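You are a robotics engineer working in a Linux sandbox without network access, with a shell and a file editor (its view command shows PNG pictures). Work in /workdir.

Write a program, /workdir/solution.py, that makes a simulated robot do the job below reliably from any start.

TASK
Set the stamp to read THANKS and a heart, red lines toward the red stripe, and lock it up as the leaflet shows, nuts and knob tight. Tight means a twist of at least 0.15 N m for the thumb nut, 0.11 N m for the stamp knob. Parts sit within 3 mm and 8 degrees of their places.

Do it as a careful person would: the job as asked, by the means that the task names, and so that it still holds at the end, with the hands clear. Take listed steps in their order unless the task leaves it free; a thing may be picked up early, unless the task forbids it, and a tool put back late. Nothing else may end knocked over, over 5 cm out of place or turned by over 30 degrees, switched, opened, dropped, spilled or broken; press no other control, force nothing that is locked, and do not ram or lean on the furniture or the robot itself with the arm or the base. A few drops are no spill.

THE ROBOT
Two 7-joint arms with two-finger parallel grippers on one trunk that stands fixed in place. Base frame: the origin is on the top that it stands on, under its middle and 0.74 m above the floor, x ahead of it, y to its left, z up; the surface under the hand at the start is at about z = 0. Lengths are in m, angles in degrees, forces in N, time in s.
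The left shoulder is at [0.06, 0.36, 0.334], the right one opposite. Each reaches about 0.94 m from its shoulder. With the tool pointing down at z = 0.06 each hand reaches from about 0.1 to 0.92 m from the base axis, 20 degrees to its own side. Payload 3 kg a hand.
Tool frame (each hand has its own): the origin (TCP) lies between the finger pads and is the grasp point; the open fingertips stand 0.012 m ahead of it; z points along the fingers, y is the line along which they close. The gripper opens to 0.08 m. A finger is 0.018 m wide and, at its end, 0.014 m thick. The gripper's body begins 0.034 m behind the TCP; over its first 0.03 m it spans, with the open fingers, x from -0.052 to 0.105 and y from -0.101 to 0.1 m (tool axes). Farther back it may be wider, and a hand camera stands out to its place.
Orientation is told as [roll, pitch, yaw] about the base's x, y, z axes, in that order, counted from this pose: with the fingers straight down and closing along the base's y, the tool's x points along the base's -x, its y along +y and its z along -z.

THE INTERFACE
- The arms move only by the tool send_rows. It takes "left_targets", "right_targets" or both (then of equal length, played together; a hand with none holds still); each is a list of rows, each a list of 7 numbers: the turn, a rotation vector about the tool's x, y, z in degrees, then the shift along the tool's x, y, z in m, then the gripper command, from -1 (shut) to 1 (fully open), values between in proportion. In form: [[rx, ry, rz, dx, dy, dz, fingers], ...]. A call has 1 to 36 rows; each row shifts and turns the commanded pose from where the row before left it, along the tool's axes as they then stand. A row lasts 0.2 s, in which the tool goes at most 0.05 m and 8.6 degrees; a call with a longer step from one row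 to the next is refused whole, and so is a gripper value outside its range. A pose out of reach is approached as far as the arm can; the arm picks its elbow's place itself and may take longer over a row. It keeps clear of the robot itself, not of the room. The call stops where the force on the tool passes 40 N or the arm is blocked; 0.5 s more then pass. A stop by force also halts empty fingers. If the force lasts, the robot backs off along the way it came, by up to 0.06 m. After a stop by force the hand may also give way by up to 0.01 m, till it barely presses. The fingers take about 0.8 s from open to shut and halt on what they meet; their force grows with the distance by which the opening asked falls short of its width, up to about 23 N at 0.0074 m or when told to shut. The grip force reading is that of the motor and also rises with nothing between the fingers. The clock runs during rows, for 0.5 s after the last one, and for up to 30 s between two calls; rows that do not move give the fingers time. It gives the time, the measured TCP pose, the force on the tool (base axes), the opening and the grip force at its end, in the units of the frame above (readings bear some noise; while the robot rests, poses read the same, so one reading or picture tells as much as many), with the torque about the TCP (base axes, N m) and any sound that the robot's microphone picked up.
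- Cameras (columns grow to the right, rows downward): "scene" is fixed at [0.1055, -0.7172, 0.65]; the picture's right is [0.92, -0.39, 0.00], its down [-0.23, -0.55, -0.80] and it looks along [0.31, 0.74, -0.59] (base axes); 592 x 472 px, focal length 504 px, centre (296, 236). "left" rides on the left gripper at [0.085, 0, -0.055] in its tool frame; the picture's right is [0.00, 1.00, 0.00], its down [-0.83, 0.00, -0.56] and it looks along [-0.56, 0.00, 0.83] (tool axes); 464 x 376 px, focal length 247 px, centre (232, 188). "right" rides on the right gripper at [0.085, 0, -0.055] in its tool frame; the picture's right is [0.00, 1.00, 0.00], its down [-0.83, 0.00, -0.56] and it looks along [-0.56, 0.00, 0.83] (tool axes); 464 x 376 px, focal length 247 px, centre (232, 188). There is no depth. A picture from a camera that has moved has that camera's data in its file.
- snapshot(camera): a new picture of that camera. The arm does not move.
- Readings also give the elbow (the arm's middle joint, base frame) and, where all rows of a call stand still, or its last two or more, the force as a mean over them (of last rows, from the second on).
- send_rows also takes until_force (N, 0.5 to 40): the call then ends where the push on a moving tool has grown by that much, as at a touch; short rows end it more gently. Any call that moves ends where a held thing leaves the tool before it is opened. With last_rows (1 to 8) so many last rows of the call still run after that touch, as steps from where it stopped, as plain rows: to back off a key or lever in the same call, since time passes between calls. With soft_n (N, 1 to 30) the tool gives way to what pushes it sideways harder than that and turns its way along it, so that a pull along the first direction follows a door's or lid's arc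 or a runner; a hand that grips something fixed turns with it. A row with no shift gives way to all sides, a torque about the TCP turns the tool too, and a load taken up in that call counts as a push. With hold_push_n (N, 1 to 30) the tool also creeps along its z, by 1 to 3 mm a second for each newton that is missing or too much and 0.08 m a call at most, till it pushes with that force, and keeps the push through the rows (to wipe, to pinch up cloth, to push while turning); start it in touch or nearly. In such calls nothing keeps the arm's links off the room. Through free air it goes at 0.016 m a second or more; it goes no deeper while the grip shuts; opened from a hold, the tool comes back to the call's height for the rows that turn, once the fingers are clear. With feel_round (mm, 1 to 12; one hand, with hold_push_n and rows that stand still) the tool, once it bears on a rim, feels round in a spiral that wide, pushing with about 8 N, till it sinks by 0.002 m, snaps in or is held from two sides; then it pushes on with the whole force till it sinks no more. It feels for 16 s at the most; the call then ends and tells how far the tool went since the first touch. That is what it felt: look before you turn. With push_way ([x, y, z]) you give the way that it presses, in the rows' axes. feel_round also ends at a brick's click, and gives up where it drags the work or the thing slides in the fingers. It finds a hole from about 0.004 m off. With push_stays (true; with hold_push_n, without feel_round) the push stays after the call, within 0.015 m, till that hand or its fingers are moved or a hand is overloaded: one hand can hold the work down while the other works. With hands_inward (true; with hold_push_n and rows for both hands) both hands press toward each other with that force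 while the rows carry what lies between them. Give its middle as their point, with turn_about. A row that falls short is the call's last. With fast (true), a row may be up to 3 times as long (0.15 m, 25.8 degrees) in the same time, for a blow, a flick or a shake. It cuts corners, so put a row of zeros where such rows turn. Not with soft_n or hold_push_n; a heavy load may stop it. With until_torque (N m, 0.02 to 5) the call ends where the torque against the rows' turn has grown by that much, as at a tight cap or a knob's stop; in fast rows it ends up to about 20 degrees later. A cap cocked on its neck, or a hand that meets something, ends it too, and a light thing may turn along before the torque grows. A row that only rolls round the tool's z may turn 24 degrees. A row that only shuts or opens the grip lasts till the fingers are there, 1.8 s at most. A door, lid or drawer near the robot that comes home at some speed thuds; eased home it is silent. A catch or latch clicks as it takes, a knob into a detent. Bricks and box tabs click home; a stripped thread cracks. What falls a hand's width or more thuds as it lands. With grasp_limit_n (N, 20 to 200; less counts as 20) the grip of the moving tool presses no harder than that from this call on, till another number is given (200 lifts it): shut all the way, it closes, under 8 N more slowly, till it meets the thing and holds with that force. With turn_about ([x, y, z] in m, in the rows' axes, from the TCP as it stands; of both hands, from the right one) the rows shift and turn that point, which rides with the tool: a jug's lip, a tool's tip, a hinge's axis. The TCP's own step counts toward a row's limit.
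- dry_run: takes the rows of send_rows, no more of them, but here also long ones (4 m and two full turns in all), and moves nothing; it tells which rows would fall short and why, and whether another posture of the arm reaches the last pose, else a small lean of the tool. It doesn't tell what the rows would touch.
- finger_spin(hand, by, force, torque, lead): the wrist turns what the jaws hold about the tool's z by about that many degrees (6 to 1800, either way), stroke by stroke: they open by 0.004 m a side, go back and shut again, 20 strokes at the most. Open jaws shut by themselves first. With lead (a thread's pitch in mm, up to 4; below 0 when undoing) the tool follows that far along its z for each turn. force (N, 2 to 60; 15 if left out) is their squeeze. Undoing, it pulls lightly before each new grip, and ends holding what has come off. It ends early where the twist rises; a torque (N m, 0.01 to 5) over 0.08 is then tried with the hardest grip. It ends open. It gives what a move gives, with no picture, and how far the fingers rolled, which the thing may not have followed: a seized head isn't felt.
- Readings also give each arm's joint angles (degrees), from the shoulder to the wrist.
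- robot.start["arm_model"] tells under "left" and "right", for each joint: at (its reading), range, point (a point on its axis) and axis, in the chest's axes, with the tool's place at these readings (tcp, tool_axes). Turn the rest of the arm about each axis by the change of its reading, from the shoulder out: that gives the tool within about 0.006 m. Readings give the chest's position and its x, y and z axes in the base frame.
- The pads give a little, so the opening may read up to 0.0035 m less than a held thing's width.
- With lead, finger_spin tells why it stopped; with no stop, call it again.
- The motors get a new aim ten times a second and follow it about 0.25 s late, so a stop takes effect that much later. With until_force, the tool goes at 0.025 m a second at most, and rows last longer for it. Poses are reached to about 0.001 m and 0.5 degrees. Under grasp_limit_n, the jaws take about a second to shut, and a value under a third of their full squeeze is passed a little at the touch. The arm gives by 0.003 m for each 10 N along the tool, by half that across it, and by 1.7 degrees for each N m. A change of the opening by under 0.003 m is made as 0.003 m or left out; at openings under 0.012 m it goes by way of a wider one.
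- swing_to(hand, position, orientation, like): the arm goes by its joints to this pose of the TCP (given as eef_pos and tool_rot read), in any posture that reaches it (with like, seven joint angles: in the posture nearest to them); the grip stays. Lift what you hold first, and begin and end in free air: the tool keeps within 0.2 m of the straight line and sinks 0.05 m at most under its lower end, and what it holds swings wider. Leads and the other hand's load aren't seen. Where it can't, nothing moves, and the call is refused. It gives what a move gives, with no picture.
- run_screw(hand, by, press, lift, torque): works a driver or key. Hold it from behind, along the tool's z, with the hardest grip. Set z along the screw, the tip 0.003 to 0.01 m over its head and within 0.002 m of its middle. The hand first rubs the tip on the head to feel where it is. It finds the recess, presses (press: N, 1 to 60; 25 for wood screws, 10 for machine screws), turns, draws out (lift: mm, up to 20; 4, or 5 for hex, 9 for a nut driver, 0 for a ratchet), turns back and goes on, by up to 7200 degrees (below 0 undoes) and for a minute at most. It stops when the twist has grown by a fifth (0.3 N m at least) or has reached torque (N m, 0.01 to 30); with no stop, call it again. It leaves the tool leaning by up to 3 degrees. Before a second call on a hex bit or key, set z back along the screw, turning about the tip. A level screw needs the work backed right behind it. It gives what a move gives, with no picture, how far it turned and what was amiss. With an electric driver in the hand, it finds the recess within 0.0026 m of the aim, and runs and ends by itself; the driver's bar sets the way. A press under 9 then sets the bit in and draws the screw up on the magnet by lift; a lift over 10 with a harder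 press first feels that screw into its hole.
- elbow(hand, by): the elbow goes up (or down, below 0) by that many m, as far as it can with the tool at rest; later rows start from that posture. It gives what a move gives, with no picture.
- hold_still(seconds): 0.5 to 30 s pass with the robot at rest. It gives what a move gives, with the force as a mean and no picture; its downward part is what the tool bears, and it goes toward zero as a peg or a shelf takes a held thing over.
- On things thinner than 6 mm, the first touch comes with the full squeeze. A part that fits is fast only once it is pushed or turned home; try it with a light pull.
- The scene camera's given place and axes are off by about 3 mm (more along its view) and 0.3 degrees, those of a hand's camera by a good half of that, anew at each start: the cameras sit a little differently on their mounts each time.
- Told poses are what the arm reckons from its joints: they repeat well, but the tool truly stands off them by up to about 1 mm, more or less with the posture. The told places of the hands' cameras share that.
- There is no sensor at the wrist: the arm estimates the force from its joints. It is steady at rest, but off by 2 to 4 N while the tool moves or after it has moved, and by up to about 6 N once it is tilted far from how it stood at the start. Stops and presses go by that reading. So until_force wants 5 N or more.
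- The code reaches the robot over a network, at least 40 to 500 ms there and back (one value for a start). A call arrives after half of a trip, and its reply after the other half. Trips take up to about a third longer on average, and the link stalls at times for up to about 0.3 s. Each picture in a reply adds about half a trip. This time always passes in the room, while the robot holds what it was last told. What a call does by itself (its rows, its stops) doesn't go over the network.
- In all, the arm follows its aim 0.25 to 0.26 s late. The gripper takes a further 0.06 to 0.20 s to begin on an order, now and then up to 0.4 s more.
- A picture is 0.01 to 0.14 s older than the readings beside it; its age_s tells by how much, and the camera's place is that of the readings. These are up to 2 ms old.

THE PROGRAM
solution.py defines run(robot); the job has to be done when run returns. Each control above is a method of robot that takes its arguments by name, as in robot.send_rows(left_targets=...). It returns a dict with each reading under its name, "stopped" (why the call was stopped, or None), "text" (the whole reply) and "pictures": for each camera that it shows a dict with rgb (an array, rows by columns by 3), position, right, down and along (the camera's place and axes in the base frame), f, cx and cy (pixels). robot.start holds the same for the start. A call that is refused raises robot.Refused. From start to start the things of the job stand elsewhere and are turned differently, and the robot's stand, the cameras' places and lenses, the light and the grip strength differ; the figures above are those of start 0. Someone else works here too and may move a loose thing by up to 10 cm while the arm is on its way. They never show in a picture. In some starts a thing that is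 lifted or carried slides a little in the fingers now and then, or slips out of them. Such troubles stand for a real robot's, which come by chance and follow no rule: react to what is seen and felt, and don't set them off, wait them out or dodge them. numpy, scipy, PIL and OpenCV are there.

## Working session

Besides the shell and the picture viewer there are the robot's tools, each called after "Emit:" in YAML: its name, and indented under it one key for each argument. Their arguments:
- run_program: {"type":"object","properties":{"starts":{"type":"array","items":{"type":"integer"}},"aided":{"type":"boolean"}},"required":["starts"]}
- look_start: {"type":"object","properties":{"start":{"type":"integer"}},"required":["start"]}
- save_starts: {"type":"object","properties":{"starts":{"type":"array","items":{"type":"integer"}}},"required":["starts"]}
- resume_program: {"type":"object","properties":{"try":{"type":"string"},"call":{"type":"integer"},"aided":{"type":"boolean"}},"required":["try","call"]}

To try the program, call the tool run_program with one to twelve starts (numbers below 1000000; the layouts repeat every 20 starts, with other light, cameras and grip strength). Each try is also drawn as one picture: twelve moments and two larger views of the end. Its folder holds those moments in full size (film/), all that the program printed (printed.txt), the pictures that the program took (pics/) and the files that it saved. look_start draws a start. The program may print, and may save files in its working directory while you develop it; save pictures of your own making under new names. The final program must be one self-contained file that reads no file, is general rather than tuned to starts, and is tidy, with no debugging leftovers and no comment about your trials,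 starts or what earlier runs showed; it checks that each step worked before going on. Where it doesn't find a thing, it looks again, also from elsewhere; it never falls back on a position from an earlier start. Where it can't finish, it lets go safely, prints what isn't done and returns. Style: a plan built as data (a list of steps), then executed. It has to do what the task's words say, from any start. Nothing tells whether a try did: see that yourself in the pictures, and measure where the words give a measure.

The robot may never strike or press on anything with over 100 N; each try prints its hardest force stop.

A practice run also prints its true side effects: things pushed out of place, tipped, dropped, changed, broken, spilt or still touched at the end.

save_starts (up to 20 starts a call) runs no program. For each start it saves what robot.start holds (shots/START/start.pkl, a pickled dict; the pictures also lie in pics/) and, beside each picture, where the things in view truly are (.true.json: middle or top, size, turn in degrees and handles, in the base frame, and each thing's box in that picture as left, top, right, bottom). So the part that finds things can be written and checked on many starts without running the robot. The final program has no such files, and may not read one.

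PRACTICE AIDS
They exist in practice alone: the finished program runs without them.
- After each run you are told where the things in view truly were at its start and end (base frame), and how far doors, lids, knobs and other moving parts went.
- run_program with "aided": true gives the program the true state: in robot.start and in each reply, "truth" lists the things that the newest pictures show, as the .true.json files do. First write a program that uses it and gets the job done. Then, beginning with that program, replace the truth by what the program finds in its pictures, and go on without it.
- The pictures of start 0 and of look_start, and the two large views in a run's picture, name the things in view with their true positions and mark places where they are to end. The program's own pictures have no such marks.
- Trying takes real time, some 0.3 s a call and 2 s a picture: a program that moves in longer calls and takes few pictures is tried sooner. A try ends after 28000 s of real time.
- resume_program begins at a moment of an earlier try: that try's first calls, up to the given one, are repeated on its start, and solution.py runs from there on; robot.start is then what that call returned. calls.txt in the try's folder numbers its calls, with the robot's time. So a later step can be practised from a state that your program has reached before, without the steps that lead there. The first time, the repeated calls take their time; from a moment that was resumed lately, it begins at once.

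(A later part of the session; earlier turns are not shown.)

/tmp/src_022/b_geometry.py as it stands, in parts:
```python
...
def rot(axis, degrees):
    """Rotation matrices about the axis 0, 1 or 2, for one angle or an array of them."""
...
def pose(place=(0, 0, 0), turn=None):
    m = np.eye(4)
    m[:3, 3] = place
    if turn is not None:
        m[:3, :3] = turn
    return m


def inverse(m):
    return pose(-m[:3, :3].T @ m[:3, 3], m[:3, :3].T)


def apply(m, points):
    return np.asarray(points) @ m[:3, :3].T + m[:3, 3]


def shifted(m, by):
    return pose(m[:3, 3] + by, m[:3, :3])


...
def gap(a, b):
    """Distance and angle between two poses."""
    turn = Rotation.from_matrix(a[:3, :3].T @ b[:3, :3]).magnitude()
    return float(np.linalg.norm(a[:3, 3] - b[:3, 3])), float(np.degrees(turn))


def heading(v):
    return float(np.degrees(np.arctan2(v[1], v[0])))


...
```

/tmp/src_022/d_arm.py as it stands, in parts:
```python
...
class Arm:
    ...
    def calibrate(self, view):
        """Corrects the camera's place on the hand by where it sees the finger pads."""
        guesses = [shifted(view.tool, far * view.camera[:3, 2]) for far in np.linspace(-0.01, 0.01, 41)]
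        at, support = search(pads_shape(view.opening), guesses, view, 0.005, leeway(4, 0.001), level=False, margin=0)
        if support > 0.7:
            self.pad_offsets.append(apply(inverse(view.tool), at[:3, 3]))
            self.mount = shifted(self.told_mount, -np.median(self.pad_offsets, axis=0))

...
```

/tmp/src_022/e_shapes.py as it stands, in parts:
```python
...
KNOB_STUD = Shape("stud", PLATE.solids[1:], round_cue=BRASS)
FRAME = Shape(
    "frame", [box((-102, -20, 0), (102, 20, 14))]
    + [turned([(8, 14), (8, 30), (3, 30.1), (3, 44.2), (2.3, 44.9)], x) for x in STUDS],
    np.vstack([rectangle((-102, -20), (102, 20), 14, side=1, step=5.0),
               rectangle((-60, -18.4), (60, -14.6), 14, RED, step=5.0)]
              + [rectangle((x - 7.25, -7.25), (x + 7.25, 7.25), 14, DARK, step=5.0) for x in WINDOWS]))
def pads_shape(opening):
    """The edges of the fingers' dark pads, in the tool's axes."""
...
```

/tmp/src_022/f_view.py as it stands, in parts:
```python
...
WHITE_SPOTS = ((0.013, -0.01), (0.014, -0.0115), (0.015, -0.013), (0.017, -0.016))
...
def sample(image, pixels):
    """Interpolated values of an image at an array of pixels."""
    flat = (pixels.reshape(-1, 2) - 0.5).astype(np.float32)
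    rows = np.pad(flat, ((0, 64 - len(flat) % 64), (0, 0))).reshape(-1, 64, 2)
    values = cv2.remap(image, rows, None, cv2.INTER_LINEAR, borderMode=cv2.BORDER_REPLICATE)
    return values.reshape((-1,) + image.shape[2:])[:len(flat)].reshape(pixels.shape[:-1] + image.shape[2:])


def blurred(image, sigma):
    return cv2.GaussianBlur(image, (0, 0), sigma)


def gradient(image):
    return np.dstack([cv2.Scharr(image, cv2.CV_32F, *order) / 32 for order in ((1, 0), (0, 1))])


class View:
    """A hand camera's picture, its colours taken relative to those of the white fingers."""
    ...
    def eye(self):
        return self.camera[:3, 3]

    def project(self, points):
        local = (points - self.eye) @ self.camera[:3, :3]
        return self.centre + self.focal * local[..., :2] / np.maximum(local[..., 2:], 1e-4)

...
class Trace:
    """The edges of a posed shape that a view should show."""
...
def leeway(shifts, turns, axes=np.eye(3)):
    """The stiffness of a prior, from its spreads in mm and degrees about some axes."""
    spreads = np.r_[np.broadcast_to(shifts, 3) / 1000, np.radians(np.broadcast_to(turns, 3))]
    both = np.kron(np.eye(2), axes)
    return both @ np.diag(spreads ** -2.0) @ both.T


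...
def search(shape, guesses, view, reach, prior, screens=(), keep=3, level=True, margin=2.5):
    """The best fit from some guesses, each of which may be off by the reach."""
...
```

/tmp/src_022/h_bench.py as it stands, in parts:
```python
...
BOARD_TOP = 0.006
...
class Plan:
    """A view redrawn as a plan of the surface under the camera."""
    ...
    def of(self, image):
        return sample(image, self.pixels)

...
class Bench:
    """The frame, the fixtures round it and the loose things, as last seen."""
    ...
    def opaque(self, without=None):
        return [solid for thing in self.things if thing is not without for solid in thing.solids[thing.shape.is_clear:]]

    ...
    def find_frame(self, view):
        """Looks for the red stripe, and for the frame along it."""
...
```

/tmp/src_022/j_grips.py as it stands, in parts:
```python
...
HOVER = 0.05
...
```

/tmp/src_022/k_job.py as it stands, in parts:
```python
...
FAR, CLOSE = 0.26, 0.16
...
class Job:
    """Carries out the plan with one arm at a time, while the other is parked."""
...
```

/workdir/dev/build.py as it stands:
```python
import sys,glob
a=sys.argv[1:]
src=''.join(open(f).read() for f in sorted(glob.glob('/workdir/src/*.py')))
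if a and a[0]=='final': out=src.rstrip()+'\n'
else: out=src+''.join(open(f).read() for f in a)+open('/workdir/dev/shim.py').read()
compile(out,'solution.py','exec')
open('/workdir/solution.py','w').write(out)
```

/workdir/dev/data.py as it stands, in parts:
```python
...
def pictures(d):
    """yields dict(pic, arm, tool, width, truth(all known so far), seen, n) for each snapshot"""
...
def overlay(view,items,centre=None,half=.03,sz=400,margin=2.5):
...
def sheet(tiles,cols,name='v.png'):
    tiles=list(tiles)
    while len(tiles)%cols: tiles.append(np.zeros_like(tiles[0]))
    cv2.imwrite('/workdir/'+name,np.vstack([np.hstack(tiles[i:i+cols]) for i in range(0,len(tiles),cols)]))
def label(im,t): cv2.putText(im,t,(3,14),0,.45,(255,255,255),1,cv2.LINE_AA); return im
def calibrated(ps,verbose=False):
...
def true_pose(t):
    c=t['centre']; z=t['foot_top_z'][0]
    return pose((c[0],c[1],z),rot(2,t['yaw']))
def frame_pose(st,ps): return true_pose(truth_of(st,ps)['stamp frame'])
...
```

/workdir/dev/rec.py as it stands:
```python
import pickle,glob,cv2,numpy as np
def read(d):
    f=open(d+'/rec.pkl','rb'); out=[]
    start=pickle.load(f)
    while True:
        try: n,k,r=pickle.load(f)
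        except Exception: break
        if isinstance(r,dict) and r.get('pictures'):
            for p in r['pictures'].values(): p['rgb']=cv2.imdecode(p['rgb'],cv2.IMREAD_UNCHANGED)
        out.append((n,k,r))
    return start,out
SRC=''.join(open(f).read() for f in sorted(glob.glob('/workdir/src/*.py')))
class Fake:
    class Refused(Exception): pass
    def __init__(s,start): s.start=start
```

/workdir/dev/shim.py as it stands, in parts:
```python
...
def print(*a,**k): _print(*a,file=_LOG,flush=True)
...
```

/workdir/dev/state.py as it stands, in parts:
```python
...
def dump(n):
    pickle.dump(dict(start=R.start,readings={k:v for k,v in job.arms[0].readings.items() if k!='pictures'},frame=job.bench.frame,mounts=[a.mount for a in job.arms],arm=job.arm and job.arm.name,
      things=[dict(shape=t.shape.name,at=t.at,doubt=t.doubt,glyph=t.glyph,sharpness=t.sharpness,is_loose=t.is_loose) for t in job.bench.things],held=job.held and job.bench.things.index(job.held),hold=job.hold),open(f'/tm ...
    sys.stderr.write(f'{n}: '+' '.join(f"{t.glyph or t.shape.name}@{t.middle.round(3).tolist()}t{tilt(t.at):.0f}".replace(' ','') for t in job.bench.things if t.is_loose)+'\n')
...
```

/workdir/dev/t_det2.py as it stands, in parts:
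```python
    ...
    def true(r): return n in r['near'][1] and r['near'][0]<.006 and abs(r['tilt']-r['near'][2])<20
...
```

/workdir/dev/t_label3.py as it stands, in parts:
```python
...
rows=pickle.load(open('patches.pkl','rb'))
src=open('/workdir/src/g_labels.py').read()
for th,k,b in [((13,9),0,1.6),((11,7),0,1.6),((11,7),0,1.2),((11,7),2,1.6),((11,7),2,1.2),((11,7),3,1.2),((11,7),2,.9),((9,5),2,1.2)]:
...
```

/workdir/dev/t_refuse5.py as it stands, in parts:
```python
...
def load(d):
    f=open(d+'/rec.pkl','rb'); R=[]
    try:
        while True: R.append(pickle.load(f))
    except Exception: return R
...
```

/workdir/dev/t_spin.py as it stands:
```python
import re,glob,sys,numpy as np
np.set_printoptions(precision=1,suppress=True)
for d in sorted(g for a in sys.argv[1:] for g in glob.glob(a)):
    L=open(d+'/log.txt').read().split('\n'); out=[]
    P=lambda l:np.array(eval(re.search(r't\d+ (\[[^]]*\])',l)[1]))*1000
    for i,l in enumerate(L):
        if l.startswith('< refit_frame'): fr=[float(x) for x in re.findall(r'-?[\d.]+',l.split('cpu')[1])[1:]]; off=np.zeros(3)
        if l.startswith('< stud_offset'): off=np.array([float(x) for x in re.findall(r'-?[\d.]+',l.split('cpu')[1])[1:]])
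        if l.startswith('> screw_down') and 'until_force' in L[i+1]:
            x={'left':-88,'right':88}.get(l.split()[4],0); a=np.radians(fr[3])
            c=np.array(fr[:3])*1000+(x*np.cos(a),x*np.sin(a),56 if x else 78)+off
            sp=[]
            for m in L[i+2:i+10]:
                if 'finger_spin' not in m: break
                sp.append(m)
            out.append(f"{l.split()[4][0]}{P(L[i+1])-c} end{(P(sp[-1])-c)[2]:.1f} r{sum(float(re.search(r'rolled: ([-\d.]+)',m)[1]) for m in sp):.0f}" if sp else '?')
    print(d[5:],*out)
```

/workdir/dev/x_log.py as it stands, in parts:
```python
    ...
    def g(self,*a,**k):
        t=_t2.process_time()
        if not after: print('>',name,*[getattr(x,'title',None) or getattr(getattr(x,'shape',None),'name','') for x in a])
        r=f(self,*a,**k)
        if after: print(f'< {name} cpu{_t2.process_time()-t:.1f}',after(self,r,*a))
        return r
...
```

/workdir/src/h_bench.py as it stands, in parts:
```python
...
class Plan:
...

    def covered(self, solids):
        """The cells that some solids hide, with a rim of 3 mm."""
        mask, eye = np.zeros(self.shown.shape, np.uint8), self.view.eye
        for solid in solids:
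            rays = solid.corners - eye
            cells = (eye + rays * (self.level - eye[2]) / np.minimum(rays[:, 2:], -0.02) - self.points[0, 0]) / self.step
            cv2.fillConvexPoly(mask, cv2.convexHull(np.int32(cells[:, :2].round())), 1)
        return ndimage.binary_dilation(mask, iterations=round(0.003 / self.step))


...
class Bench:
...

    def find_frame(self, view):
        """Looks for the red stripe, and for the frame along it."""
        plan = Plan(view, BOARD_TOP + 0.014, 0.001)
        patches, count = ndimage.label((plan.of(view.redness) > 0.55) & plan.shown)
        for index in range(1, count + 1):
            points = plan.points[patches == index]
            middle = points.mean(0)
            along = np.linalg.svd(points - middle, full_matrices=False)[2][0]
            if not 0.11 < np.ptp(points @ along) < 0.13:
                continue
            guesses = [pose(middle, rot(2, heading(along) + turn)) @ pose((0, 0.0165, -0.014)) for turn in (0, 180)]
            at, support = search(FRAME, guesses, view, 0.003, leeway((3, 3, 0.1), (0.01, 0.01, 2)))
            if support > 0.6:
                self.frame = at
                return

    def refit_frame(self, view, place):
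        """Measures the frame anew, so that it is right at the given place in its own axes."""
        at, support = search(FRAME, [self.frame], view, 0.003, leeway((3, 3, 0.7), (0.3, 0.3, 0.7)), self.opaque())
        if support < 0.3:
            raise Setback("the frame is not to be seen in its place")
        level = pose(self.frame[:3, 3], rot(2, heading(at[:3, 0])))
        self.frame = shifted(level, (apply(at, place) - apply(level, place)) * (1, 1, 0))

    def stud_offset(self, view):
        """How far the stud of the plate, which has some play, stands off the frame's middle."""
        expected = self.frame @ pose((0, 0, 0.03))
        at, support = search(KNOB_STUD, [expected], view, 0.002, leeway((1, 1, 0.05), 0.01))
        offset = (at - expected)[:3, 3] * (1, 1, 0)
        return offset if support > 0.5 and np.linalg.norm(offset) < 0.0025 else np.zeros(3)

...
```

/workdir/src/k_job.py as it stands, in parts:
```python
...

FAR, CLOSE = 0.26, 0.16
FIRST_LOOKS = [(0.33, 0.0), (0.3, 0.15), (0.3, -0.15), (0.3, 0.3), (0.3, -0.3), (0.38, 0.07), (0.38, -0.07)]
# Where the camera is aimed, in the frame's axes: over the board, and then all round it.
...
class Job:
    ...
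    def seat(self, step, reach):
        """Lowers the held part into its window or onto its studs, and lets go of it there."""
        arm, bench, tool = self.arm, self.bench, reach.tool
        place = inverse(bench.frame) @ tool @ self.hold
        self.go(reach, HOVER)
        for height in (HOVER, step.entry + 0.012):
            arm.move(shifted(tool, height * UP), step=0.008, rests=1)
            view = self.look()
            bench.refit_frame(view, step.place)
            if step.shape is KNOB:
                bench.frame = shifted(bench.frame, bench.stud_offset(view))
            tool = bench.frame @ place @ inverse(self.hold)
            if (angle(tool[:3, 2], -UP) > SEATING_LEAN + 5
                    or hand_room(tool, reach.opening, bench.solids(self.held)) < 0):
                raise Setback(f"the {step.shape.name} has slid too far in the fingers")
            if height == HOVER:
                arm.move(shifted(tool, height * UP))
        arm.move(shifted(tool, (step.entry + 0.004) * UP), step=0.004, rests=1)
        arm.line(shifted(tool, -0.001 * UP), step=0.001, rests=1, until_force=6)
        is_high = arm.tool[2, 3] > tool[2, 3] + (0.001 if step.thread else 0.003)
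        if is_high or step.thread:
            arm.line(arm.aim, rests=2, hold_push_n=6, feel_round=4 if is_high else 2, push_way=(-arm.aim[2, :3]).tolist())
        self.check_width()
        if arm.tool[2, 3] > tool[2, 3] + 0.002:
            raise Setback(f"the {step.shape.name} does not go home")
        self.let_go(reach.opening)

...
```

Emit:
save_starts:
  starts: [180,181,182,183,184,185,186,187,188,189,190,191,192,193,194,195,196,197,198,199]

```text
shots/180: start.pkl, pics/000_scene.true.json, pics/000_right.true.json, pics/000_left.true.json
shots/181: start.pkl, pics/000_scene.true.json, pics/000_right.true.json, pics/000_left.true.json
shots/182: start.pkl, pics/000_scene.true.json, pics/000_right.true.json, pics/000_left.true.json
shots/183: start.pkl, pics/000_scene.true.json, pics/000_right.true.json, pics/000_left.true.json
shots/184: start.pkl, pics/000_scene.true.json, pics/000_right.true.json, pics/000_left.true.json
shots/185: start.pkl, pics/000_scene.true.json, pics/000_right.true.json, pics/000_left.true.json
shots/186: start.pkl, pics/000_scene.true.json, pics/000_right.true.json, pics/000_left.true.json
shots/187: start.pkl, pics/000_scene.true.json, pics/000_right.true.json, pics/000_left.true.json
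shots/188: start.pkl, pics/000_scene.true.json, pics/000_right.true.json, pics/000_left.true.json
shots/189: start.pkl, pics/000_scene.true.json, pics/000_right.true.json, pics/000_left.true.json
shots/190: start.pkl, pics/000_scene.true.json, pics/000_right.true.json, pics/000_left.true.json
shots/191: start.pkl, pics/000_scene.true.json, pics/000_right.true.json, pics/000_left.true.json
shots/192: start.pkl, pics/000_scene.true.json, pics/000_right.true.json, pics/000_left.true.json
shots/193: start.pkl, pics/000_scene.true.json, pics/000_right.true.json, pics/000_left.true.json
shots/194: start.pkl, pics/000_scene.true.json, pics/000_right.true.json, pics/000_left.true.json
shots/195: start.pkl, pics/000_scene.true.json, pics/000_right.true.json, pics/000_left.true.json
shots/196: start.pkl, pics/000_scene.true.json, pics/000_right.true.json, pics/000_left.true.json
shots/197: start.pkl, pics/000_scene.true.json, pics/000_right.true.json, pics/000_left.true.json
shots/198: start.pkl, pics/000_scene.true.json, pics/000_right.true.json, pics/000_left.true.json
shots/199: start.pkl, pics/000_scene.true.json, pics/000_right.true.json, pics/000_left.true.json
```

```bash
cd /workdir && export OMP_NUM_THREADS=1; cat > dev/t_cams.py <<'E'
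import sys;sys.path.insert(0,'/workdir/dev')
from data import *
import json,os
rows=[]
for n in sorted(map(int,os.listdir('shots'))):
    st=pickle.load(open(f'shots/{n}/start.pkl','rb')); job=Job(Fake(st))
    for a in job.arms:
        p=st['pictures'][a.name]; v=View(p,a.tool,a.told_mount,a.width)
        at,s=search(pads_shape(v.opening),[shifted(v.tool,d*v.camera[:3,2]) for d in np.linspace(-.01,.01,41)],v,.005,leeway(4,.001),level=False,margin=0)
        off=apply(inverse(v.tool),at[:3,3]); v=View(p,a.tool,shifted(a.told_mount,-off),a.width)
        raw=np.asarray(p['rgb'],np.float32); g=raw[...,1]
        spots=[(0.0095,side*(v.opening/2+y),z) for side in(-1,1) for y,z in WHITE_SPOTS]
        w=np.median(sample(blurred(raw,1.5),v.project(apply(v.tool,spots))),axis=0)
        lap=g-cv2.medianBlur(g,3); noise=np.sqrt(np.mean(np.sort((g-blurred(g,1)).ravel()**2)[:int(g.size*.8)]))/g.mean()
        gr=np.linalg.norm(gradient(g),axis=2); gr2=np.linalg.norm(gradient(blurred(g,2)),axis=2); m=gr2>np.percentile(gr2,99.3); sharp=np.percentile(gr[m],85)/np.percentile(gr2[m],85)
        board=(v.redness<-.06)&(v.free>5); table=(v.redness>.1)&(v.free>5)
        col=lambda m:[float(np.median(i[m])) if m.sum()>3000 else np.nan for i in(v.redness,v.blueness,v.lightness)]
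        rows.append((n,a.name=='right',s,*off*1000,p['f'],w[1],noise*100,sharp,*col(board),*col(table),(raw>252).mean()*100))
R=np.array(rows,float); pickle.dump(R,open('/tmp/cams.pkl','wb'))
for i,k in enumerate('padsupport ox oy oz f white noise sharp boardR boardB boardL tableR tableB tableL clipped'.split(),2):
    c=R[:,i]; ok=np.isfinite(c); o=np.argsort(c[ok]); r=R[ok]
    f=lambda j:f"{int(r[j,0])}{'lr'[int(r[j,1])]}:{r[j,i]:.2f}"
    print(f'{k:10s} med {np.median(c[ok]):.2f} sd {c[ok].std():.2f} | low',*map(f,o[:4]),'| high',*map(f,o[::-1][:4]))
E
python3 dev/t_cams.py
```

```text
padsupport med 0.92 sd 0.01 | low 184r:0.79 116r:0.83 146l:0.85 101r:0.86 | high 162l:0.92 176l:0.92 8r:0.92 175r:0.92
ox         med 0.03 sd 1.62 | low 120r:-4.27 133r:-3.79 104l:-3.68 190r:-3.58 | high 102l:5.12 116l:3.96 2l:3.82 128l:3.77
oy         med -0.08 sd 1.20 | low 13r:-3.55 170r:-2.83 162l:-2.69 186r:-2.54 | high 109r:3.81 193l:2.72 158r:2.71 184l:2.59
oz         med 0.39 sd 1.83 | low 108l:-4.15 175l:-4.03 194l:-4.02 172l:-3.98 | high 138l:5.45 120r:4.79 167r:4.25 7l:4.13
f          med 247.20 sd 0.00 | low 0l:247.20 0r:247.20 1l:247.20 1r:247.20 | high 199r:247.20 199l:247.20 198r:247.20 198l:247.20
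white      med 107.70 sd 15.33 | low 109r:72.48 111r:78.64 116r:79.82 19r:79.90 | high 194l:164.73 184l:155.61 143r:150.20 168l:148.40
noise      med 0.86 sd 0.33 | low 143r:0.41 6l:0.43 173l:0.43 168l:0.43 | high 111r:1.93 128r:1.71 120r:1.70 118r:1.69
sharp      med 2.82 sd 0.40 | low 173l:1.86 116r:2.03 9l:2.03 183l:2.03 | high 128l:3.71 132l:3.64 120r:3.60 8r:3.59
boardR     med -0.17 sd 0.01 | low 128r:-0.21 8l:-0.19 5l:-0.19 140l:-0.19 | high 177l:-0.16 152r:-0.16 150r:-0.16 148r:-0.16
boardB     med -0.06 sd 0.01 | low 143r:-0.09 12r:-0.08 123r:-0.08 3r:-0.08 | high 160r:-0.03 188r:-0.03 189r:-0.03 158r:-0.04
boardL     med -0.24 sd 0.13 | low 155r:-0.68 143r:-0.66 152r:-0.62 12r:-0.62 | high 19r:0.01 188r:0.00 199r:-0.00 129r:-0.01
tableR     med 0.20 sd 0.01 | low 128r:0.18 158r:0.18 160r:0.18 138l:0.19 | high 109r:0.22 154r:0.22 148r:0.22 114r:0.22
tableB     med -0.28 sd 0.01 | low 109r:-0.32 19r:-0.30 114r:-0.30 185r:-0.30 | high 160r:-0.26 158r:-0.26 147r:-0.27 155l:-0.27
tableL     med -0.26 sd 0.07 | low 107r:-0.49 7r:-0.47 109r:-0.47 141r:-0.45 | high 158r:-0.06 135r:-0.13 192l:-0.14 183r:-0.14
clipped    med 0.00 sd 0.00 | low 0l:0.00 0r:0.00 1l:0.00 1r:0.00 | high 194l:0.03 152l:0.01 190l:0.00 165r:0.00
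```

```bash
cd /workdir && export OMP_NUM_THREADS=1; cat > dev/seg.sh <<'E'
#!/bin/bash
# seg.sh RUN FROM TO [width]
f=/workdir/runs/$1/log.txt
sed -n "$(grep -n "^  #$2 " $f | cut -d: -f1),$(grep -n "^  #$3 " $f | cut -d: -f1)p" $f | grep -v -E "^< look cpu|snapshot" | sed -E "s/ J\[[^]]*\]//; s/send_rows/rows/; s/cpu[0-9.]+ //; s/, 'push_way[^}]*//" | cut -c1-${4:-170}
E
chmod +x dev/seg.sh; dev/seg.sh 022_start43 104 120; echo; dev/seg.sh 022_start58 158 172
```

```text
< shows_in_place True
done: set the A block
> do set the N block
  #105 swing_to r t202 [0.3678,0.1867,0.0958] [-0.2,24.1,-0.2] F[2.1,-0.2,-2.2] w0.08 dJ1  
< find N@[0.322,0.187,0.021]t0| letter n block err(tool) [0.6 0.6 0.3] tilt 0.0/0 yaw 130.8/131.0
> take block set the N block
< choose_grip right cost2.5 open0.032 z0.0350 lean0
  #107 swing_to r t208 [0.3225,0.1861,0.0853] [-0.1,0.1,130.8] F[-1.7,-0.7,-1.7] w0.08 dJ1  
  #109 rows r t210 [0.3231,0.1862,0.085] [0.0,0.1,130.7] F[-1.7,-0.3,-1.9] w0.0315  
  #110 rows r t211 [0.3234,0.1862,0.0697] [0.0,0.1,130.7] F[0.7,-0.7,-3.7] w0.0315  
  #111 rows r t215 [0.323,0.1866,0.0355] [0.0,0.1,130.7] F[-0.1,-1.3,-1.5] w0.0315 {'until_force': 8} 
  #112 rows r t216 [0.323,0.1866,0.0355] [0.0,0.1,130.7] F[0.1,-1.2,-1.3] w0.0  
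  #113 rows r t217 [0.323,0.1865,0.0354] [0.0,0.1,130.7] F[0.0,-1.2,-1.2] w0.032  
set the N block: the fingers missed the block
> recover
  #114 rows r t219 [0.3224,0.1863,0.0824] [0.0,0.1,130.7] F[0.1,2.2,-2.5] w0.032  
  #115 rows r t220 [0.3224,0.1864,0.0821] [0.0,0.1,130.7] F[0.2,2.2,-2.4] w0.08  
  #116 swing_to r t224 [0.3679,0.1857,0.0967] [-0.2,24.2,0.1] F[0.5,-0.2,-4.2] w0.08 dJ0  
  #118 swing_to r t227 [0.3622,0.1872,0.1961] [-0.1,24.1,-0.3] F[0.8,-1.1,-2.1] w0.08 dJ1  
  #120 swing_to r t236 [0.4114,0.2338,0.1011] [0.1,-16.1,-120.2] F[-0.5,1.5,-1.1] w0.08 dJ0  

< shows_in_place True
done: set the N block
> do set the K block
  #159 swing_to r t288 [0.4485,0.2357,0.0981] [0.0,24.0,-59.9] F[0.3,-0.4,-0.1] w0.0796 dJ0  
< find K@[0.426,0.277,0.021]t0| letter k block err(tool) [ 0.5 -1.   0.3] tilt 0.0/0 yaw 10.7/10.0
> take block set the K block
< choose_grip right cost1.6 open0.032 z0.0350 lean0
  #161 swing_to r t297 [0.4252,0.2772,0.0849] [-0.2,0.0,-169.4] F[-0.7,-0.4,-0.3] w0.0796 dJ1  
  #163 rows r t300 [0.4267,0.2773,0.085] [-0.2,0.0,-169.4] F[-1.1,-0.6,-0.2] w0.032  
  #164 rows r t301 [0.4268,0.2773,0.0696] [-0.2,0.1,-169.4] F[0.0,-0.5,0.6] w0.032  
  #165 rows r t304 [0.4265,0.2774,0.0352] [-0.2,0.0,-169.4] F[-1.1,0.4,0.5] w0.032 {'until_force': 8} 
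  #166 rows r t305 [0.4265,0.2773,0.0351] [-0.2,0.0,-169.4] F[-1.1,0.5,0.3] w0.0  
  #167 rows r t306 [0.4265,0.2773,0.0351] [-0.2,0.0,-169.4] F[-1.1,0.5,0.4] w0.032  
set the K block: the fingers missed the block
> recover
  #168 rows r t308 [0.4269,0.2774,0.082] [-0.2,0.0,-169.4] F[-0.1,0.6,0.6] w0.032  
  #169 rows r t310 [0.4269,0.2775,0.082] [-0.2,0.0,-169.4] F[-0.2,0.8,0.7] w0.0799  
  #170 swing_to r t315 [0.4668,0.2532,0.0986] [0.3,23.9,-30.0] F[0.1,0.0,0.2] w0.0799 dJ1  
  #172 swing_to r t318 [0.4613,0.2556,0.1975] [0.3,23.8,-30.0] F[-0.4,0.8,-0.2] w0.0799 dJ0  
```

```bash
cd /workdir && export OMP_NUM_THREADS=1; cat > dev/track.py <<'E'
"""track.py RUN NAME FROM TO: where a thing truly was"""
import sys;sys.path.insert(0,'/workdir/dev')
from rec import read
st,c=read('/workdir/runs/'+sys.argv[1]); last=None
for n in range(int(sys.argv[3]),min(int(sys.argv[4]),len(c))+1):
    r=c[n-1][2]
    if isinstance(r,dict):
        s=[(t['centre'],t['tilt'],t['yaw']) for t in r.get('truth',[]) if sys.argv[2] in t['name']]
        if s and s!=last: print(n,c[n-1][0],*s); last=s
E
python3 dev/track.py 022_start43 ' n block' 104 125; python3 dev/track.py 022_start58 ' k block' 158 200; echo; dev/seg.sh 022_start45 346 359 150; dev/seg.sh 022_start59 330 352 150
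```

```text
104 snapshot ([0.323, 0.186, 0.021], 0, 131.0)
111 send_rows ([0.405, 0.222, 0.015], 90, 157.0)
158 snapshot ([0.427, 0.277, 0.021], 0, 10.0)
164 send_rows ([0.38, 0.331, 0.018], 80, 52.0)
165 send_rows ([0.378, 0.331, 0.015], 90, 47.0)

  #346 rows l t948 [0.4023,0.0144,0.0837] [0.1,0.0,-67.7] F[0.5,-1.0,1.5] w0.0414 {'until_force': 15} 
  #347 finger_spin l t1014 [0.4022,0.0107,0.0806] [-0.6,-0.4,82.4] F[0.0,-2.8,0.6] w0.0506 {'by': 1800, 'lead': 1.0, 'torque': 0.2} ['fingers rolled: 
  #348 rows l t1015 [0.402,0.0129,0.0806] [0.3,0.0,82.3] F[-0.7,-2.5,1.2] w0.0506 {'until_force': 15} 
  #349 finger_spin l t1078 [0.4024,0.011,0.0767] [-0.1,-0.3,81.9] F[-0.5,-0.6,0.6] w0.0506 {'by': 1800, 'lead': 1.0, 'torque': 0.2} ['fingers rolled: 
  #350 rows l t1079 [0.4024,0.0135,0.078] [-0.1,-0.3,81.9] F[-0.4,-0.5,0.0] w0.0506 {'until_force': 15} 
  #351 finger_spin l t1105 [0.4019,0.0109,0.0776] [-0.5,0.2,162.9] F[-1.8,-2.4,1.2] w0.0506 {'by': 1800, 'lead': 1.0, 'torque': 0.2} ['fingers rolled:
  #352 rows l t1107 [0.4015,0.0115,0.1314] [-0.5,0.2,162.9] F[-0.3,-0.8,0.0] w0.0506  
  #353 rows l t1108 [0.4014,0.0114,0.1313] [-0.5,0.2,162.9] F[-0.3,-0.8,0.1] w0.0798  
< shows_in_place False
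  #355 swing_to l t1115 [0.4111,0.0281,0.1611] [0.1,4.0,60.0] F[-0.4,-1.5,0.8] w0.0798 dJ1  
< shows_in_place False
  #357 swing_to l t1120 [0.4026,0.0122,0.1633] [0.0,-6.0,-59.9] F[-0.7,-0.5,0.3] w0.0798 dJ5  
< shows_in_place True
done: tighten the knob
  #359 swing_to l t1123 [0.3972,0.5964,0.3608] [-0.3,-0.1,-0.1] F[-0.8,-3.0,0.2] w0.0798 dJ2  
  hold support 0.85 moved [-0. -0. -0.] 0.1deg
< look_at_hold [ 0.2 -0.1 14.1] ax[0.3 0. ] | thumb nut err(tool) [0.6 0.3 0. ] tilt 0.2/0 yaw -0.0/45.0
> seat tighten the right thumb nut 
  #331 swing_to r t780 [0.3552,-0.0287,0.1128] [-0.1,0.1,0.5] F[0.3,2.3,-0.4] w0.0 dJ1  ['stopped (right hand): the held thing left the tool; the comm
tighten the right thumb nut: the right arm did not arrive: stopped (right hand): the held thing left the tool; the commanded pose is now the measured 
> recover
  #332 rows r t780 [0.3554,-0.0291,0.1126] [-0.1,0.1,0.5] F[0.3,2.4,-0.4] w0.0  
  #333 rows r t782 [0.3554,-0.0291,0.1126] [-0.1,0.1,0.5] F[0.2,2.3,-0.4] w0.0801  
< shows_in_place False
  #335 swing_to r t785 [0.354,-0.0287,0.1448] [0.0,-5.9,60.1] F[0.4,1.5,-1.7] w0.0801 dJ15  
< shows_in_place False
  #337 swing_to r t790 [0.3622,-0.0411,0.1434] [0.2,4.0,-59.9] F[1.3,2.7,-0.9] w0.0801 dJ14  
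< shows_in_place False
  #339 swing_to r t797 [0.4003,-0.0323,0.139] [0.3,24.1,0.1] F[1.8,2.4,0.4] w0.0801 dJ1  
< find nut@[0.358,-0.035,0.06]t48| thumb nut err(tool) [ 4.1  1.1 -7.4] tilt 48.0/49 yaw -61.1/46.0
> take nut tighten the right thumb nut
< choose_grip right cost6.3 open0.038 z0.0635 lean45
  #341 swing_to r t803 [0.3603,-0.038,0.1133] [-0.1,45.0,-61.9] F[1.6,1.0,-0.1] w0.0801 dJ1  
  #343 rows r t807 [0.3601,-0.0372,0.1129] [-0.1,45.0,-60.9] F[0.9,2.7,-0.9] w0.0381  
  #344 rows r t808 [0.3603,-0.0373,0.0978] [-0.1,45.0,-60.9] F[2.0,2.7,0.5] w0.0381  
  #345 rows r t811 [0.3604,-0.0368,0.0628] [-0.1,45.0,-60.9] F[0.2,1.0,0.7] w0.0381 {'until_force': 8} 
  #346 rows r t813 [0.3605,-0.0368,0.0629] [-0.1,45.0,-60.9] F[0.4,1.1,0.9] w0.0216  
  hold support 0.88 moved [-6.2 -0.   3.7] 1.9deg
< look_at_hold [-5.3  0.  14.1] ax[-4.9 -0.2] | thumb nut err(tool) [ 1.2  0.  -0.7] tilt 49.9/48 yaw -60.4/45.0
  #348 rows r t816 [0.36,-0.0372,0.1119] [-0.1,45.0,-60.9] F[1.4,1.2,-1.7] w0.0216  
  hold support 0.86 moved [ 0.  -0.2  0. ] 0.1deg
< look_at_hold [-5.3 -0.1 14.2] ax[-4.9 -0.1] | thumb nut err(tool) [ 0.8  0.1 -1.1] tilt 49.9/48 yaw -60.5/45.0
> seat tighten the right thumb nut 
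  #350 swing_to r t821 [0.3473,-0.0281,0.1117] [-0.2,-4.7,0.1] F[0.0,1.5,-0.1] w0.0216 dJ3  
  #351 rows r t822 [0.3474,-0.0282,0.1116] [-0.2,-4.7,0.0] F[0.0,1.5,-0.1] w0.0216  
```

```bash
cd /workdir && export OMP_NUM_THREADS=1; cat > dev/t_seat.py <<'E'
import re,glob,sys,numpy as np
np.set_printoptions(precision=1,suppress=True)
num=lambda s:np.array([float(x) for x in re.findall(r'-?\d+\.?\d*',s)])
P=lambda l:np.array(eval(re.search(r't\d+ (\[[^]]*\])',l)[1]))*1000
for d in sorted(g for a in sys.argv[2:] for g in glob.glob(a)):
    L=open(d+'/log.txt').read().split('\n')
    for i,l in enumerate(L):
        if l.startswith('> seat') and sys.argv[1] in l:
            o=[];fr=None
            for m in L[i+1:i+40]:
                if m.startswith('< refit'): fr=num(m.split('cpu')[1])[1:3]*1000; o.append(f'fr{fr}')
                if m.startswith('< stud'): o.append(f"so{num(m.split('cpu')[1])[1:3]}")
                if 'err(tool)' in m: e=re.search(r'err\(tool\) (\[[^]]*\])',m)[1].replace(' ',',')
                if "'until_force': 6" in m: o.append(f'at{P(m)}'); n=m.split()[0]
                if 'feel_round' in m: o.append(f"feel{re.search(r'round.: (.)',m)[1]}>{P(m)}")
                if m.startswith(('> secure','> recover')): break
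            print(d[9:],n,*o,e)
E
python3 dev/t_seat.py knob 'runs/022*'
```

```text
start41 #392 fr[353.1  11.2] so[ 0.6 -0.8] fr[352.9  11.2] so[-0.8 -1.2] at[353.4  10.   84.4] feel2>[352.6   8.9  84.5] [,0.2,-0.4,,0.1]
start42 #334 fr[352.3 -40. ] so[-0.  -1.3] fr[352.2 -40.3] so[-1.4 -1.7] at[350.2 -42.2  86.7] feel4>[351.7 -40.7  83.3] [,0.5,-0.1,-0.1]
start43 #388 fr[352.7 -40.2] so[-0.7  0.5] fr[352.4 -40.2] so[1.  0.8] at[353.2 -39.9  85.5] feel4>[358.2 -38.9  82.6] [,0.3,-0.9,-0.1]
start44 #343 fr[352.9 -39.7] so[-0.3  0.2] fr[352.7 -39.8] so[ 0.  -0.2] at[352.4 -39.7  83.3] feel2>[352.2 -39.8  83.1] [,0.1,,0.9,-0.1]
start45 #343 fr[402.   11.8] so[ 0.2 -0.1] fr[402.4  13.5] so[0. 0.] at[403.   12.4  87.3] feel4>[402.5   9.4  84.6] [,0.6,,0.9,-0.4]
start47 #343 [,0.6,,0.9,-0.4]
start47 #379 fr[352.2  11.1] so[0.8 0.8] fr[352.4  11.2] so[-0.6 -0.2] at[352.3  10.1  86.8] feel4>[353.4  10.7  84.1] [-0.3,,0.3,,0.,]
start48 #410 fr[403.6 108.8] so[-0.2  0.1] fr[403.4 108.7] so[ 0.6 -0.5] at[403.8 107.9  84.2] feel2>[403.9 107.8  84.2] [,0.3,,0.2,-0.1]
start54 #371 fr[402.3  60.3] so[ 0.5 -0.7] fr[402.5  60.2] so[ 0.4 -0.7] at[402.4  59.6  83.5] feel2>[402.5  59.   83.1] [-0.2,-0.6,,0.5]
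start55 #503 fr[351.7 -40.2] so[-0.7  0.7] fr[351.8 -40.6] so[-0.5  0.3] at[351.8 -40.5  83.9] feel2>[351.6 -39.2  84. ] [,0.9,-0.4,-0.2]
start58 #440 fr[403.2   9. ] so[-0.3  0.7] fr[403.3   9.2] so[-1.  1.] at[402.8  10.   83.9] feel2>[402.3  11.2  84. ] [-0.,,,0.5,-0.,]
start59 #410 fr[353.   59.2] so[ 0.4 -0.2] fr[352.8  59.1] so[ 0.7 -1. ] at[353.3  57.9  83.6] feel2>[352.9  57.7  83.5] [1.2,0.1,0.,]
```

```bash
cd /workdir && export OMP_NUM_THREADS=1; cat > /tmp/t.py <<'E'
import sys;sys.path.insert(0,'/workdir/dev')
from data import *
T=[]
for name,n in(('45',343),('42',334),('43',388)):
    st,ps=pictures('runs/022_start'+name); calibrated(ps); F=frame_pose(st,ps)
    Q=[P for P in ps if P['n']<n][-2:]
    for P in Q:
        v=P['view']; pl=[t for t in P['seen'] if 'plate' in t['name']][0]; at=pose((*pl['centre'][:2],.036),F[:3,:3])
        T.append(label(overlay(v,[(KNOB_STUD,at),(FRAME,pose((*pl['centre'][:2],.006),F[:3,:3]))],apply(at,(0,0,.01)),.05,400),f"{name} {P['n']}"))
sheet(T[::2]+T[1::2],3)
E
python3 /tmp/t.py
```

```text
(no output)
```

View /workdir/v.png

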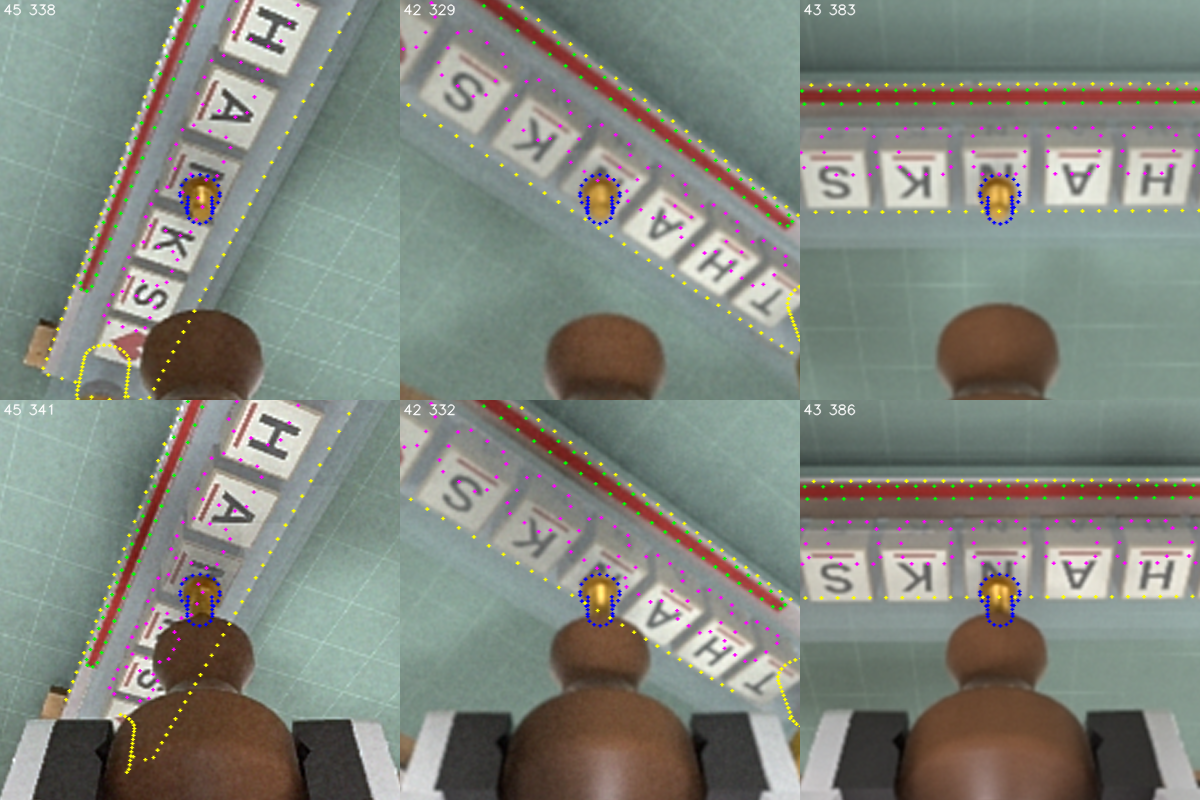

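```bash
cd /workdir && export OMP_NUM_THREADS=1; cat > dev/ed.py <<'E'
def sub(f,a,b,n=1):
    f='/workdir/src/'+f+'.py'; s=open(f).read(); assert s.count(a)==n,(f,a,s.count(a)); open(f,'w').write(s.replace(a,b))
def between(f,a,b,new):
    f='/workdir/src/'+f+'.py'; s=open(f).read(); i=s.index(a); j=s.index(b,i); open(f,'w').write(s[:i]+new+s[j:])
E
python3 - <<'E'
import sys;sys.path.insert(0,'/workdir/dev')
from ed import *
between('h_bench','    def find_frame','    def refit_frame','''    def find_frame(self, view):
        """Looks for the red stripe, and for the frame along it."""
        plan = Plan(view, BOARD_TOP + 0.014, 0.001)
        for points in (patch for least in (0.55, 0.35, 0.15) for patch in plan.patches(view.redness, least)):
            middle = points.mean(0)
            along = np.linalg.svd(points - middle, full_matrices=False)[2][0]
            if not 0.114 < np.ptp(points @ along) < 0.13:
                continue
            guesses = [pose(middle, rot(2, heading(along) + turn)) @ pose((0, 0.0165, -0.014)) for turn in (0, 180)]
            at, support = search(FRAME, guesses, view, 0.003, leeway((3, 3, 0.1), (0.01, 0.01, 2)))
            if support > 0.6:
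                self.frame = at
                return

''')
sub('h_bench','''    def covered(self, solids):''','''    def patches(self, image, least):
        """The points of each connected patch in which an image passes a value."""
        labels, count = ndimage.label((self.of(image) > least) & self.shown)
        return (self.points[labels == index] for index in range(1, count + 1))

    def covered(self, solids):''')
sub('h_bench','''        at, support = search(KNOB_STUD, [expected], view, 0.002, leeway((1, 1, 0.05), 0.01))
        offset = (at - expected)[:3, 3] * (1, 1, 0)
        return offset if support > 0.5 and np.linalg.norm(offset) < 0.0025 else np.zeros(3)''','''        at, support = search(KNOB_STUD, [expected], view, 0.004, leeway((2, 2, 0.05), 0.01), self.opaque())
        return (at - expected)[:3, 3] * (1, 1, 0) * (support > 0.5)''')
sub('k_job','for height in (HOVER, step.entry + 0.012):','for height in (HOVER, LAST_LOOK):')
sub('k_job','FAR, CLOSE = 0.26, 0.16\n','FAR, CLOSE, LAST_LOOK = 0.26, 0.16, 0.026\n')
E
cat > /tmp/t.py <<'E'
import sys;sys.path.insert(0,'/workdir/dev')
from data import *
import json,os
st,ps=pictures('runs/022_start49'); calibrated(ps); F=frame_pose(st,ps)
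for P in ps:
    b=Bench([]); b.find_frame(P['view']); print(P['n'],None if b.frame is None else ((b.frame-F)[:3,3]*1000).round(1),end='; ')
print()
ok=0;miss=[];E=[]
for n in sorted(map(int,os.listdir('shots'))):
    st=pickle.load(open(f'shots/{n}/start.pkl','rb')); job=Job(Fake(st))
    for a in job.arms:
        T=[t for t in json.load(open(f'shots/{n}/pics/000_{a.name}.true.json'))['things'] if 'frame' in t['name']]
        p=st['pictures'][a.name]; a.calibrate(View(p,a.tool,a.told_mount,a.width)); v=View(p,a.tool,a.mount,a.width)
        b=Bench([]); b.find_frame(v)
        if not T:
            if b.frame is not None: print('phantom',n)
            continue
        F=true_pose(T[0]); s=apply(F,np.c_[np.linspace(-.065,.065,30),np.full(30,-.0165),np.full(30,.014)])
        vis=(sample(v.free,v.project(s))>4).all() and np.linalg.norm((s-v.eye)[:,:2],axis=1).max()<1.3*(v.eye[2]-.02)
        if b.frame is not None: ok+=1; E.append(gap(b.frame,F))
        elif vis: miss.append((n,a.name[0],round(search(FRAME,[F],v,.003,leeway((3,3,.1),(.01,.01,2)))[1],2)))
print(ok,miss,np.max(E,0))
E
python3 /tmp/t.py
```

```text
10 [0.4 1.9 0. ]; 12 [-0.9  0.8 -0. ]; 14 None; 17 [-1.7  0.5 -0. ]; 20 None; 23 [-0.2  1.1  0. ]; 25 [1.2 2.5 0. ]; 
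3 [] [  0.0359 179.9398]
```

```bash
cd /workdir && export OMP_NUM_THREADS=1; cat > /tmp/t.py <<'E'
import sys;sys.path.insert(0,'/workdir/dev')
from data import *
import json,os
S=[]
for n in sorted(map(int,os.listdir('shots'))):
    st=pickle.load(open(f'shots/{n}/start.pkl','rb')); job=Job(Fake(st))
    for a in job.arms:
        T=[t for t in json.load(open(f'shots/{n}/pics/000_{a.name}.true.json'))['things'] if 'frame' in t['name']]
        if not T: continue
        p=st['pictures'][a.name]; a.calibrate(View(p,a.tool,a.told_mount,a.width)); v=View(p,a.tool,a.mount,a.width)
        b=Bench([]); b.find_frame(v); F=true_pose(T[0])
        if b.frame is not None:
            print(n,a.name,gap(b.frame,F),Trace(v,FRAME,b.frame).share,Trace(v,FRAME,b.frame).support(),search(FRAME,[F],v,.003,leeway((3,3,.1),(.01,.01,2)))[1],v.eye,F[:3,3]); S.append(overlay(v,[(FRAME,b.frame)],F[:3,3],.16,400))
sheet(S,3)
E
python3 /tmp/t.py
```

```text
128 left (0.0003133648648394789, 0.0405954225519174) 0.7537414614686374 0.8977797749215841 0.8980126955871898 [0.3847 0.348  0.4072] [0.403 0.11  0.006]
128 right (0.03592759306555961, 179.93980615581305) 0.29801863849483623 0.6754600658503557 0.8942745384984926 [ 0.3961 -0.059   0.4064] [0.403 0.11  0.006]
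188 right (0.0001736172792405229, 0.007388761960619699) 0.8576346553936673 0.8398269955904638 0.8397574720236142 [ 0.3997 -0.0022  0.3545] [0.403 0.11  0.006]
```

View /workdir/v.png

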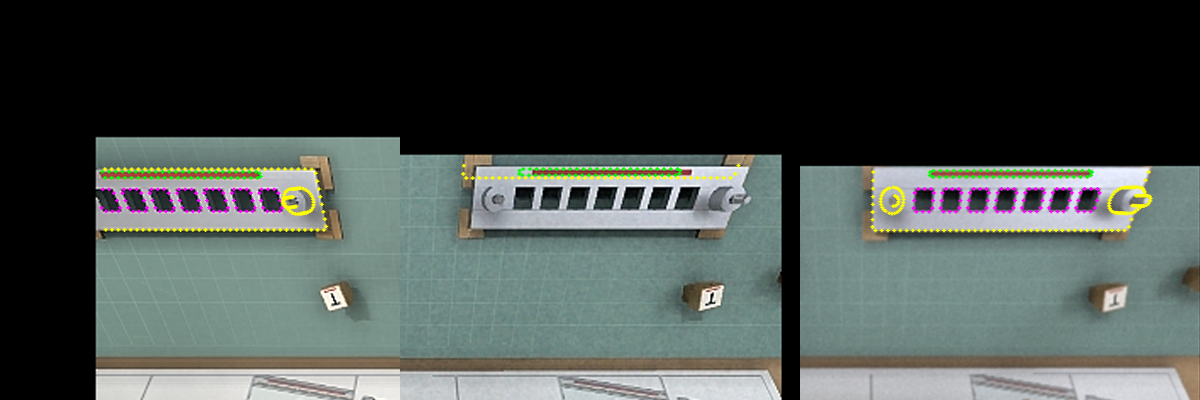

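```bash
cd /workdir && export OMP_NUM_THREADS=1; python3 - <<'E'
import sys;sys.path.insert(0,'/workdir/dev')
from ed import *
between('h_bench','    def find_frame','    def refit_frame','''    def find_frame(self, view):
        """Looks for the red stripe, and for the frame along it."""
        plan, best = Plan(view, BOARD_TOP + 0.014, 0.001), 0.68
        for points in (patch for least in (0.55, 0.35, 0.15) for patch in plan.patches(view.redness, least)):
            middle = points.mean(0)
            along = np.linalg.svd(points - middle, full_matrices=False)[2][0]
            for turn in (0, 180) if 0.11 < np.ptp(points @ along) < 0.13 else ():
                guess = pose(middle, rot(2, heading(along) + turn)) @ pose((0, 0.0165, -0.014))
                at, support = search(FRAME, [guess], view, 0.005, leeway((3, 3, 0.1), (0.01, 0.01, 2)))
                if support > best and Trace(view, FRAME, at).share > 0.7:
                    self.frame, best = at, support

''')
E
cat > /tmp/t.py <<'E'
import sys;sys.path.insert(0,'/workdir/dev')
from data import *
for d in sorted(glob.glob('runs/02[12]_start*')+glob.glob('runs/019*')):
    f=open(d+'/rec.pkl','rb'); 
    st,ps=pictures(d); ps=ps[:8]; calibrated(ps); F=frame_pose(st,ps); o=[]
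    for P in ps:
        b=Bench([]); b.find_frame(P['view']); o.append('-' if b.frame is None else '%.0f/%.2f'%(gap(b.frame,F)[0]*1000,Trace(P['view'],FRAME,b.frame).support()))
    print(d[5:],*o)
E
python3 /tmp/t.py
```

```text
019_start0 2/0.83 1/0.87 2/0.86 - - - 1/0.85 -
019_start1 1/0.86 0/0.83 - - - - 0/0.86 -
019_start13 1/0.82 1/0.86 - - - - 1/0.85 -
019_start14 1/0.82 0/0.80 0/0.86 - - - - 1/0.85
019_start2 1/0.82 2/0.84 - - - - 2/0.85 -
019_start3 0/0.83 0/0.85 - - - - 1/0.84 -
019_start5 1/0.80 1/0.85 2/0.85 - - - 1/0.85 -
019_start7 0/0.84 1/0.82 0/0.83 - - 1/0.82 1/0.81 -
019_start8 1/0.85 1/0.86 1/0.87 1/0.87 - - - 1/0.87
019_start9 1/0.83 1/0.84 1/0.86 - - - 1/0.85 -
021_start44 1/0.86 1/0.86 1/0.87 - - - 1/0.86 -
021_start45 1/0.81 1/0.87 - - - - 1/0.87 -
021_start46 0/0.80 1/0.84 1/0.80 0/0.85 - - - -
021_start48 1/0.84 1/0.87 - - - - 1/0.87 -
021_start50 0/0.80 0/0.87 0/0.85 - - - 1/0.85 -
021_start51 1/0.85 1/0.85 0/0.86 - - - 1/0.85 -
021_start52 1/0.82 1/0.86 - - - - 1/0.86 -
021_start55 1/0.86 1/0.87 1/0.87 - - - 1/0.85 -
021_start56 1/0.84 0/0.88 - - - - 1/0.87 -
021_start57 0/0.83 1/0.82 - - - - 1/0.85 -
021_start58 1/0.80 1/0.86 - - - - 1/0.85 -
021_start59 1/0.88 0/0.84 - - - - 1/0.86 -
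022_start41 1/0.85 0/0.84 0/0.87 - - - 1/0.85 -
022_start42 1/0.81 1/0.84 1/0.83 1/0.84 - - - 2/0.82
022_start43 1/0.82 1/0.86 - - - - 1/0.85 -
022_start44 1/0.85 1/0.87 2/0.86 - - - 1/0.86 -
022_start45 0/0.82 1/0.86 - - - - 1/0.87 -
022_start47 1/0.84 1/0.82 1/0.82 4/0.84 - - - 1/0.85
022_start48 2/0.86 1/0.87 - - - - 0/0.87 -
022_start49 2/0.80 1/0.81 - 2/0.85 - 1/0.79 3/0.85
022_start54 1/0.81 1/0.85 - - - - 0/0.85 -
022_start55 2/0.87 1/0.87 1/0.87 - - - 1/0.85 -
022_start58 1/0.81 1/0.86 - - - - 1/0.85 -
022_start59 1/0.86 0/0.85 - - - - 1/0.86 -
```

```bash
cd /workdir && python3 dev/build.py dev/x_log.py && rm -rf /tmp/src_023 && cp -r src /tmp/src_023
```

```text
(no output)
```

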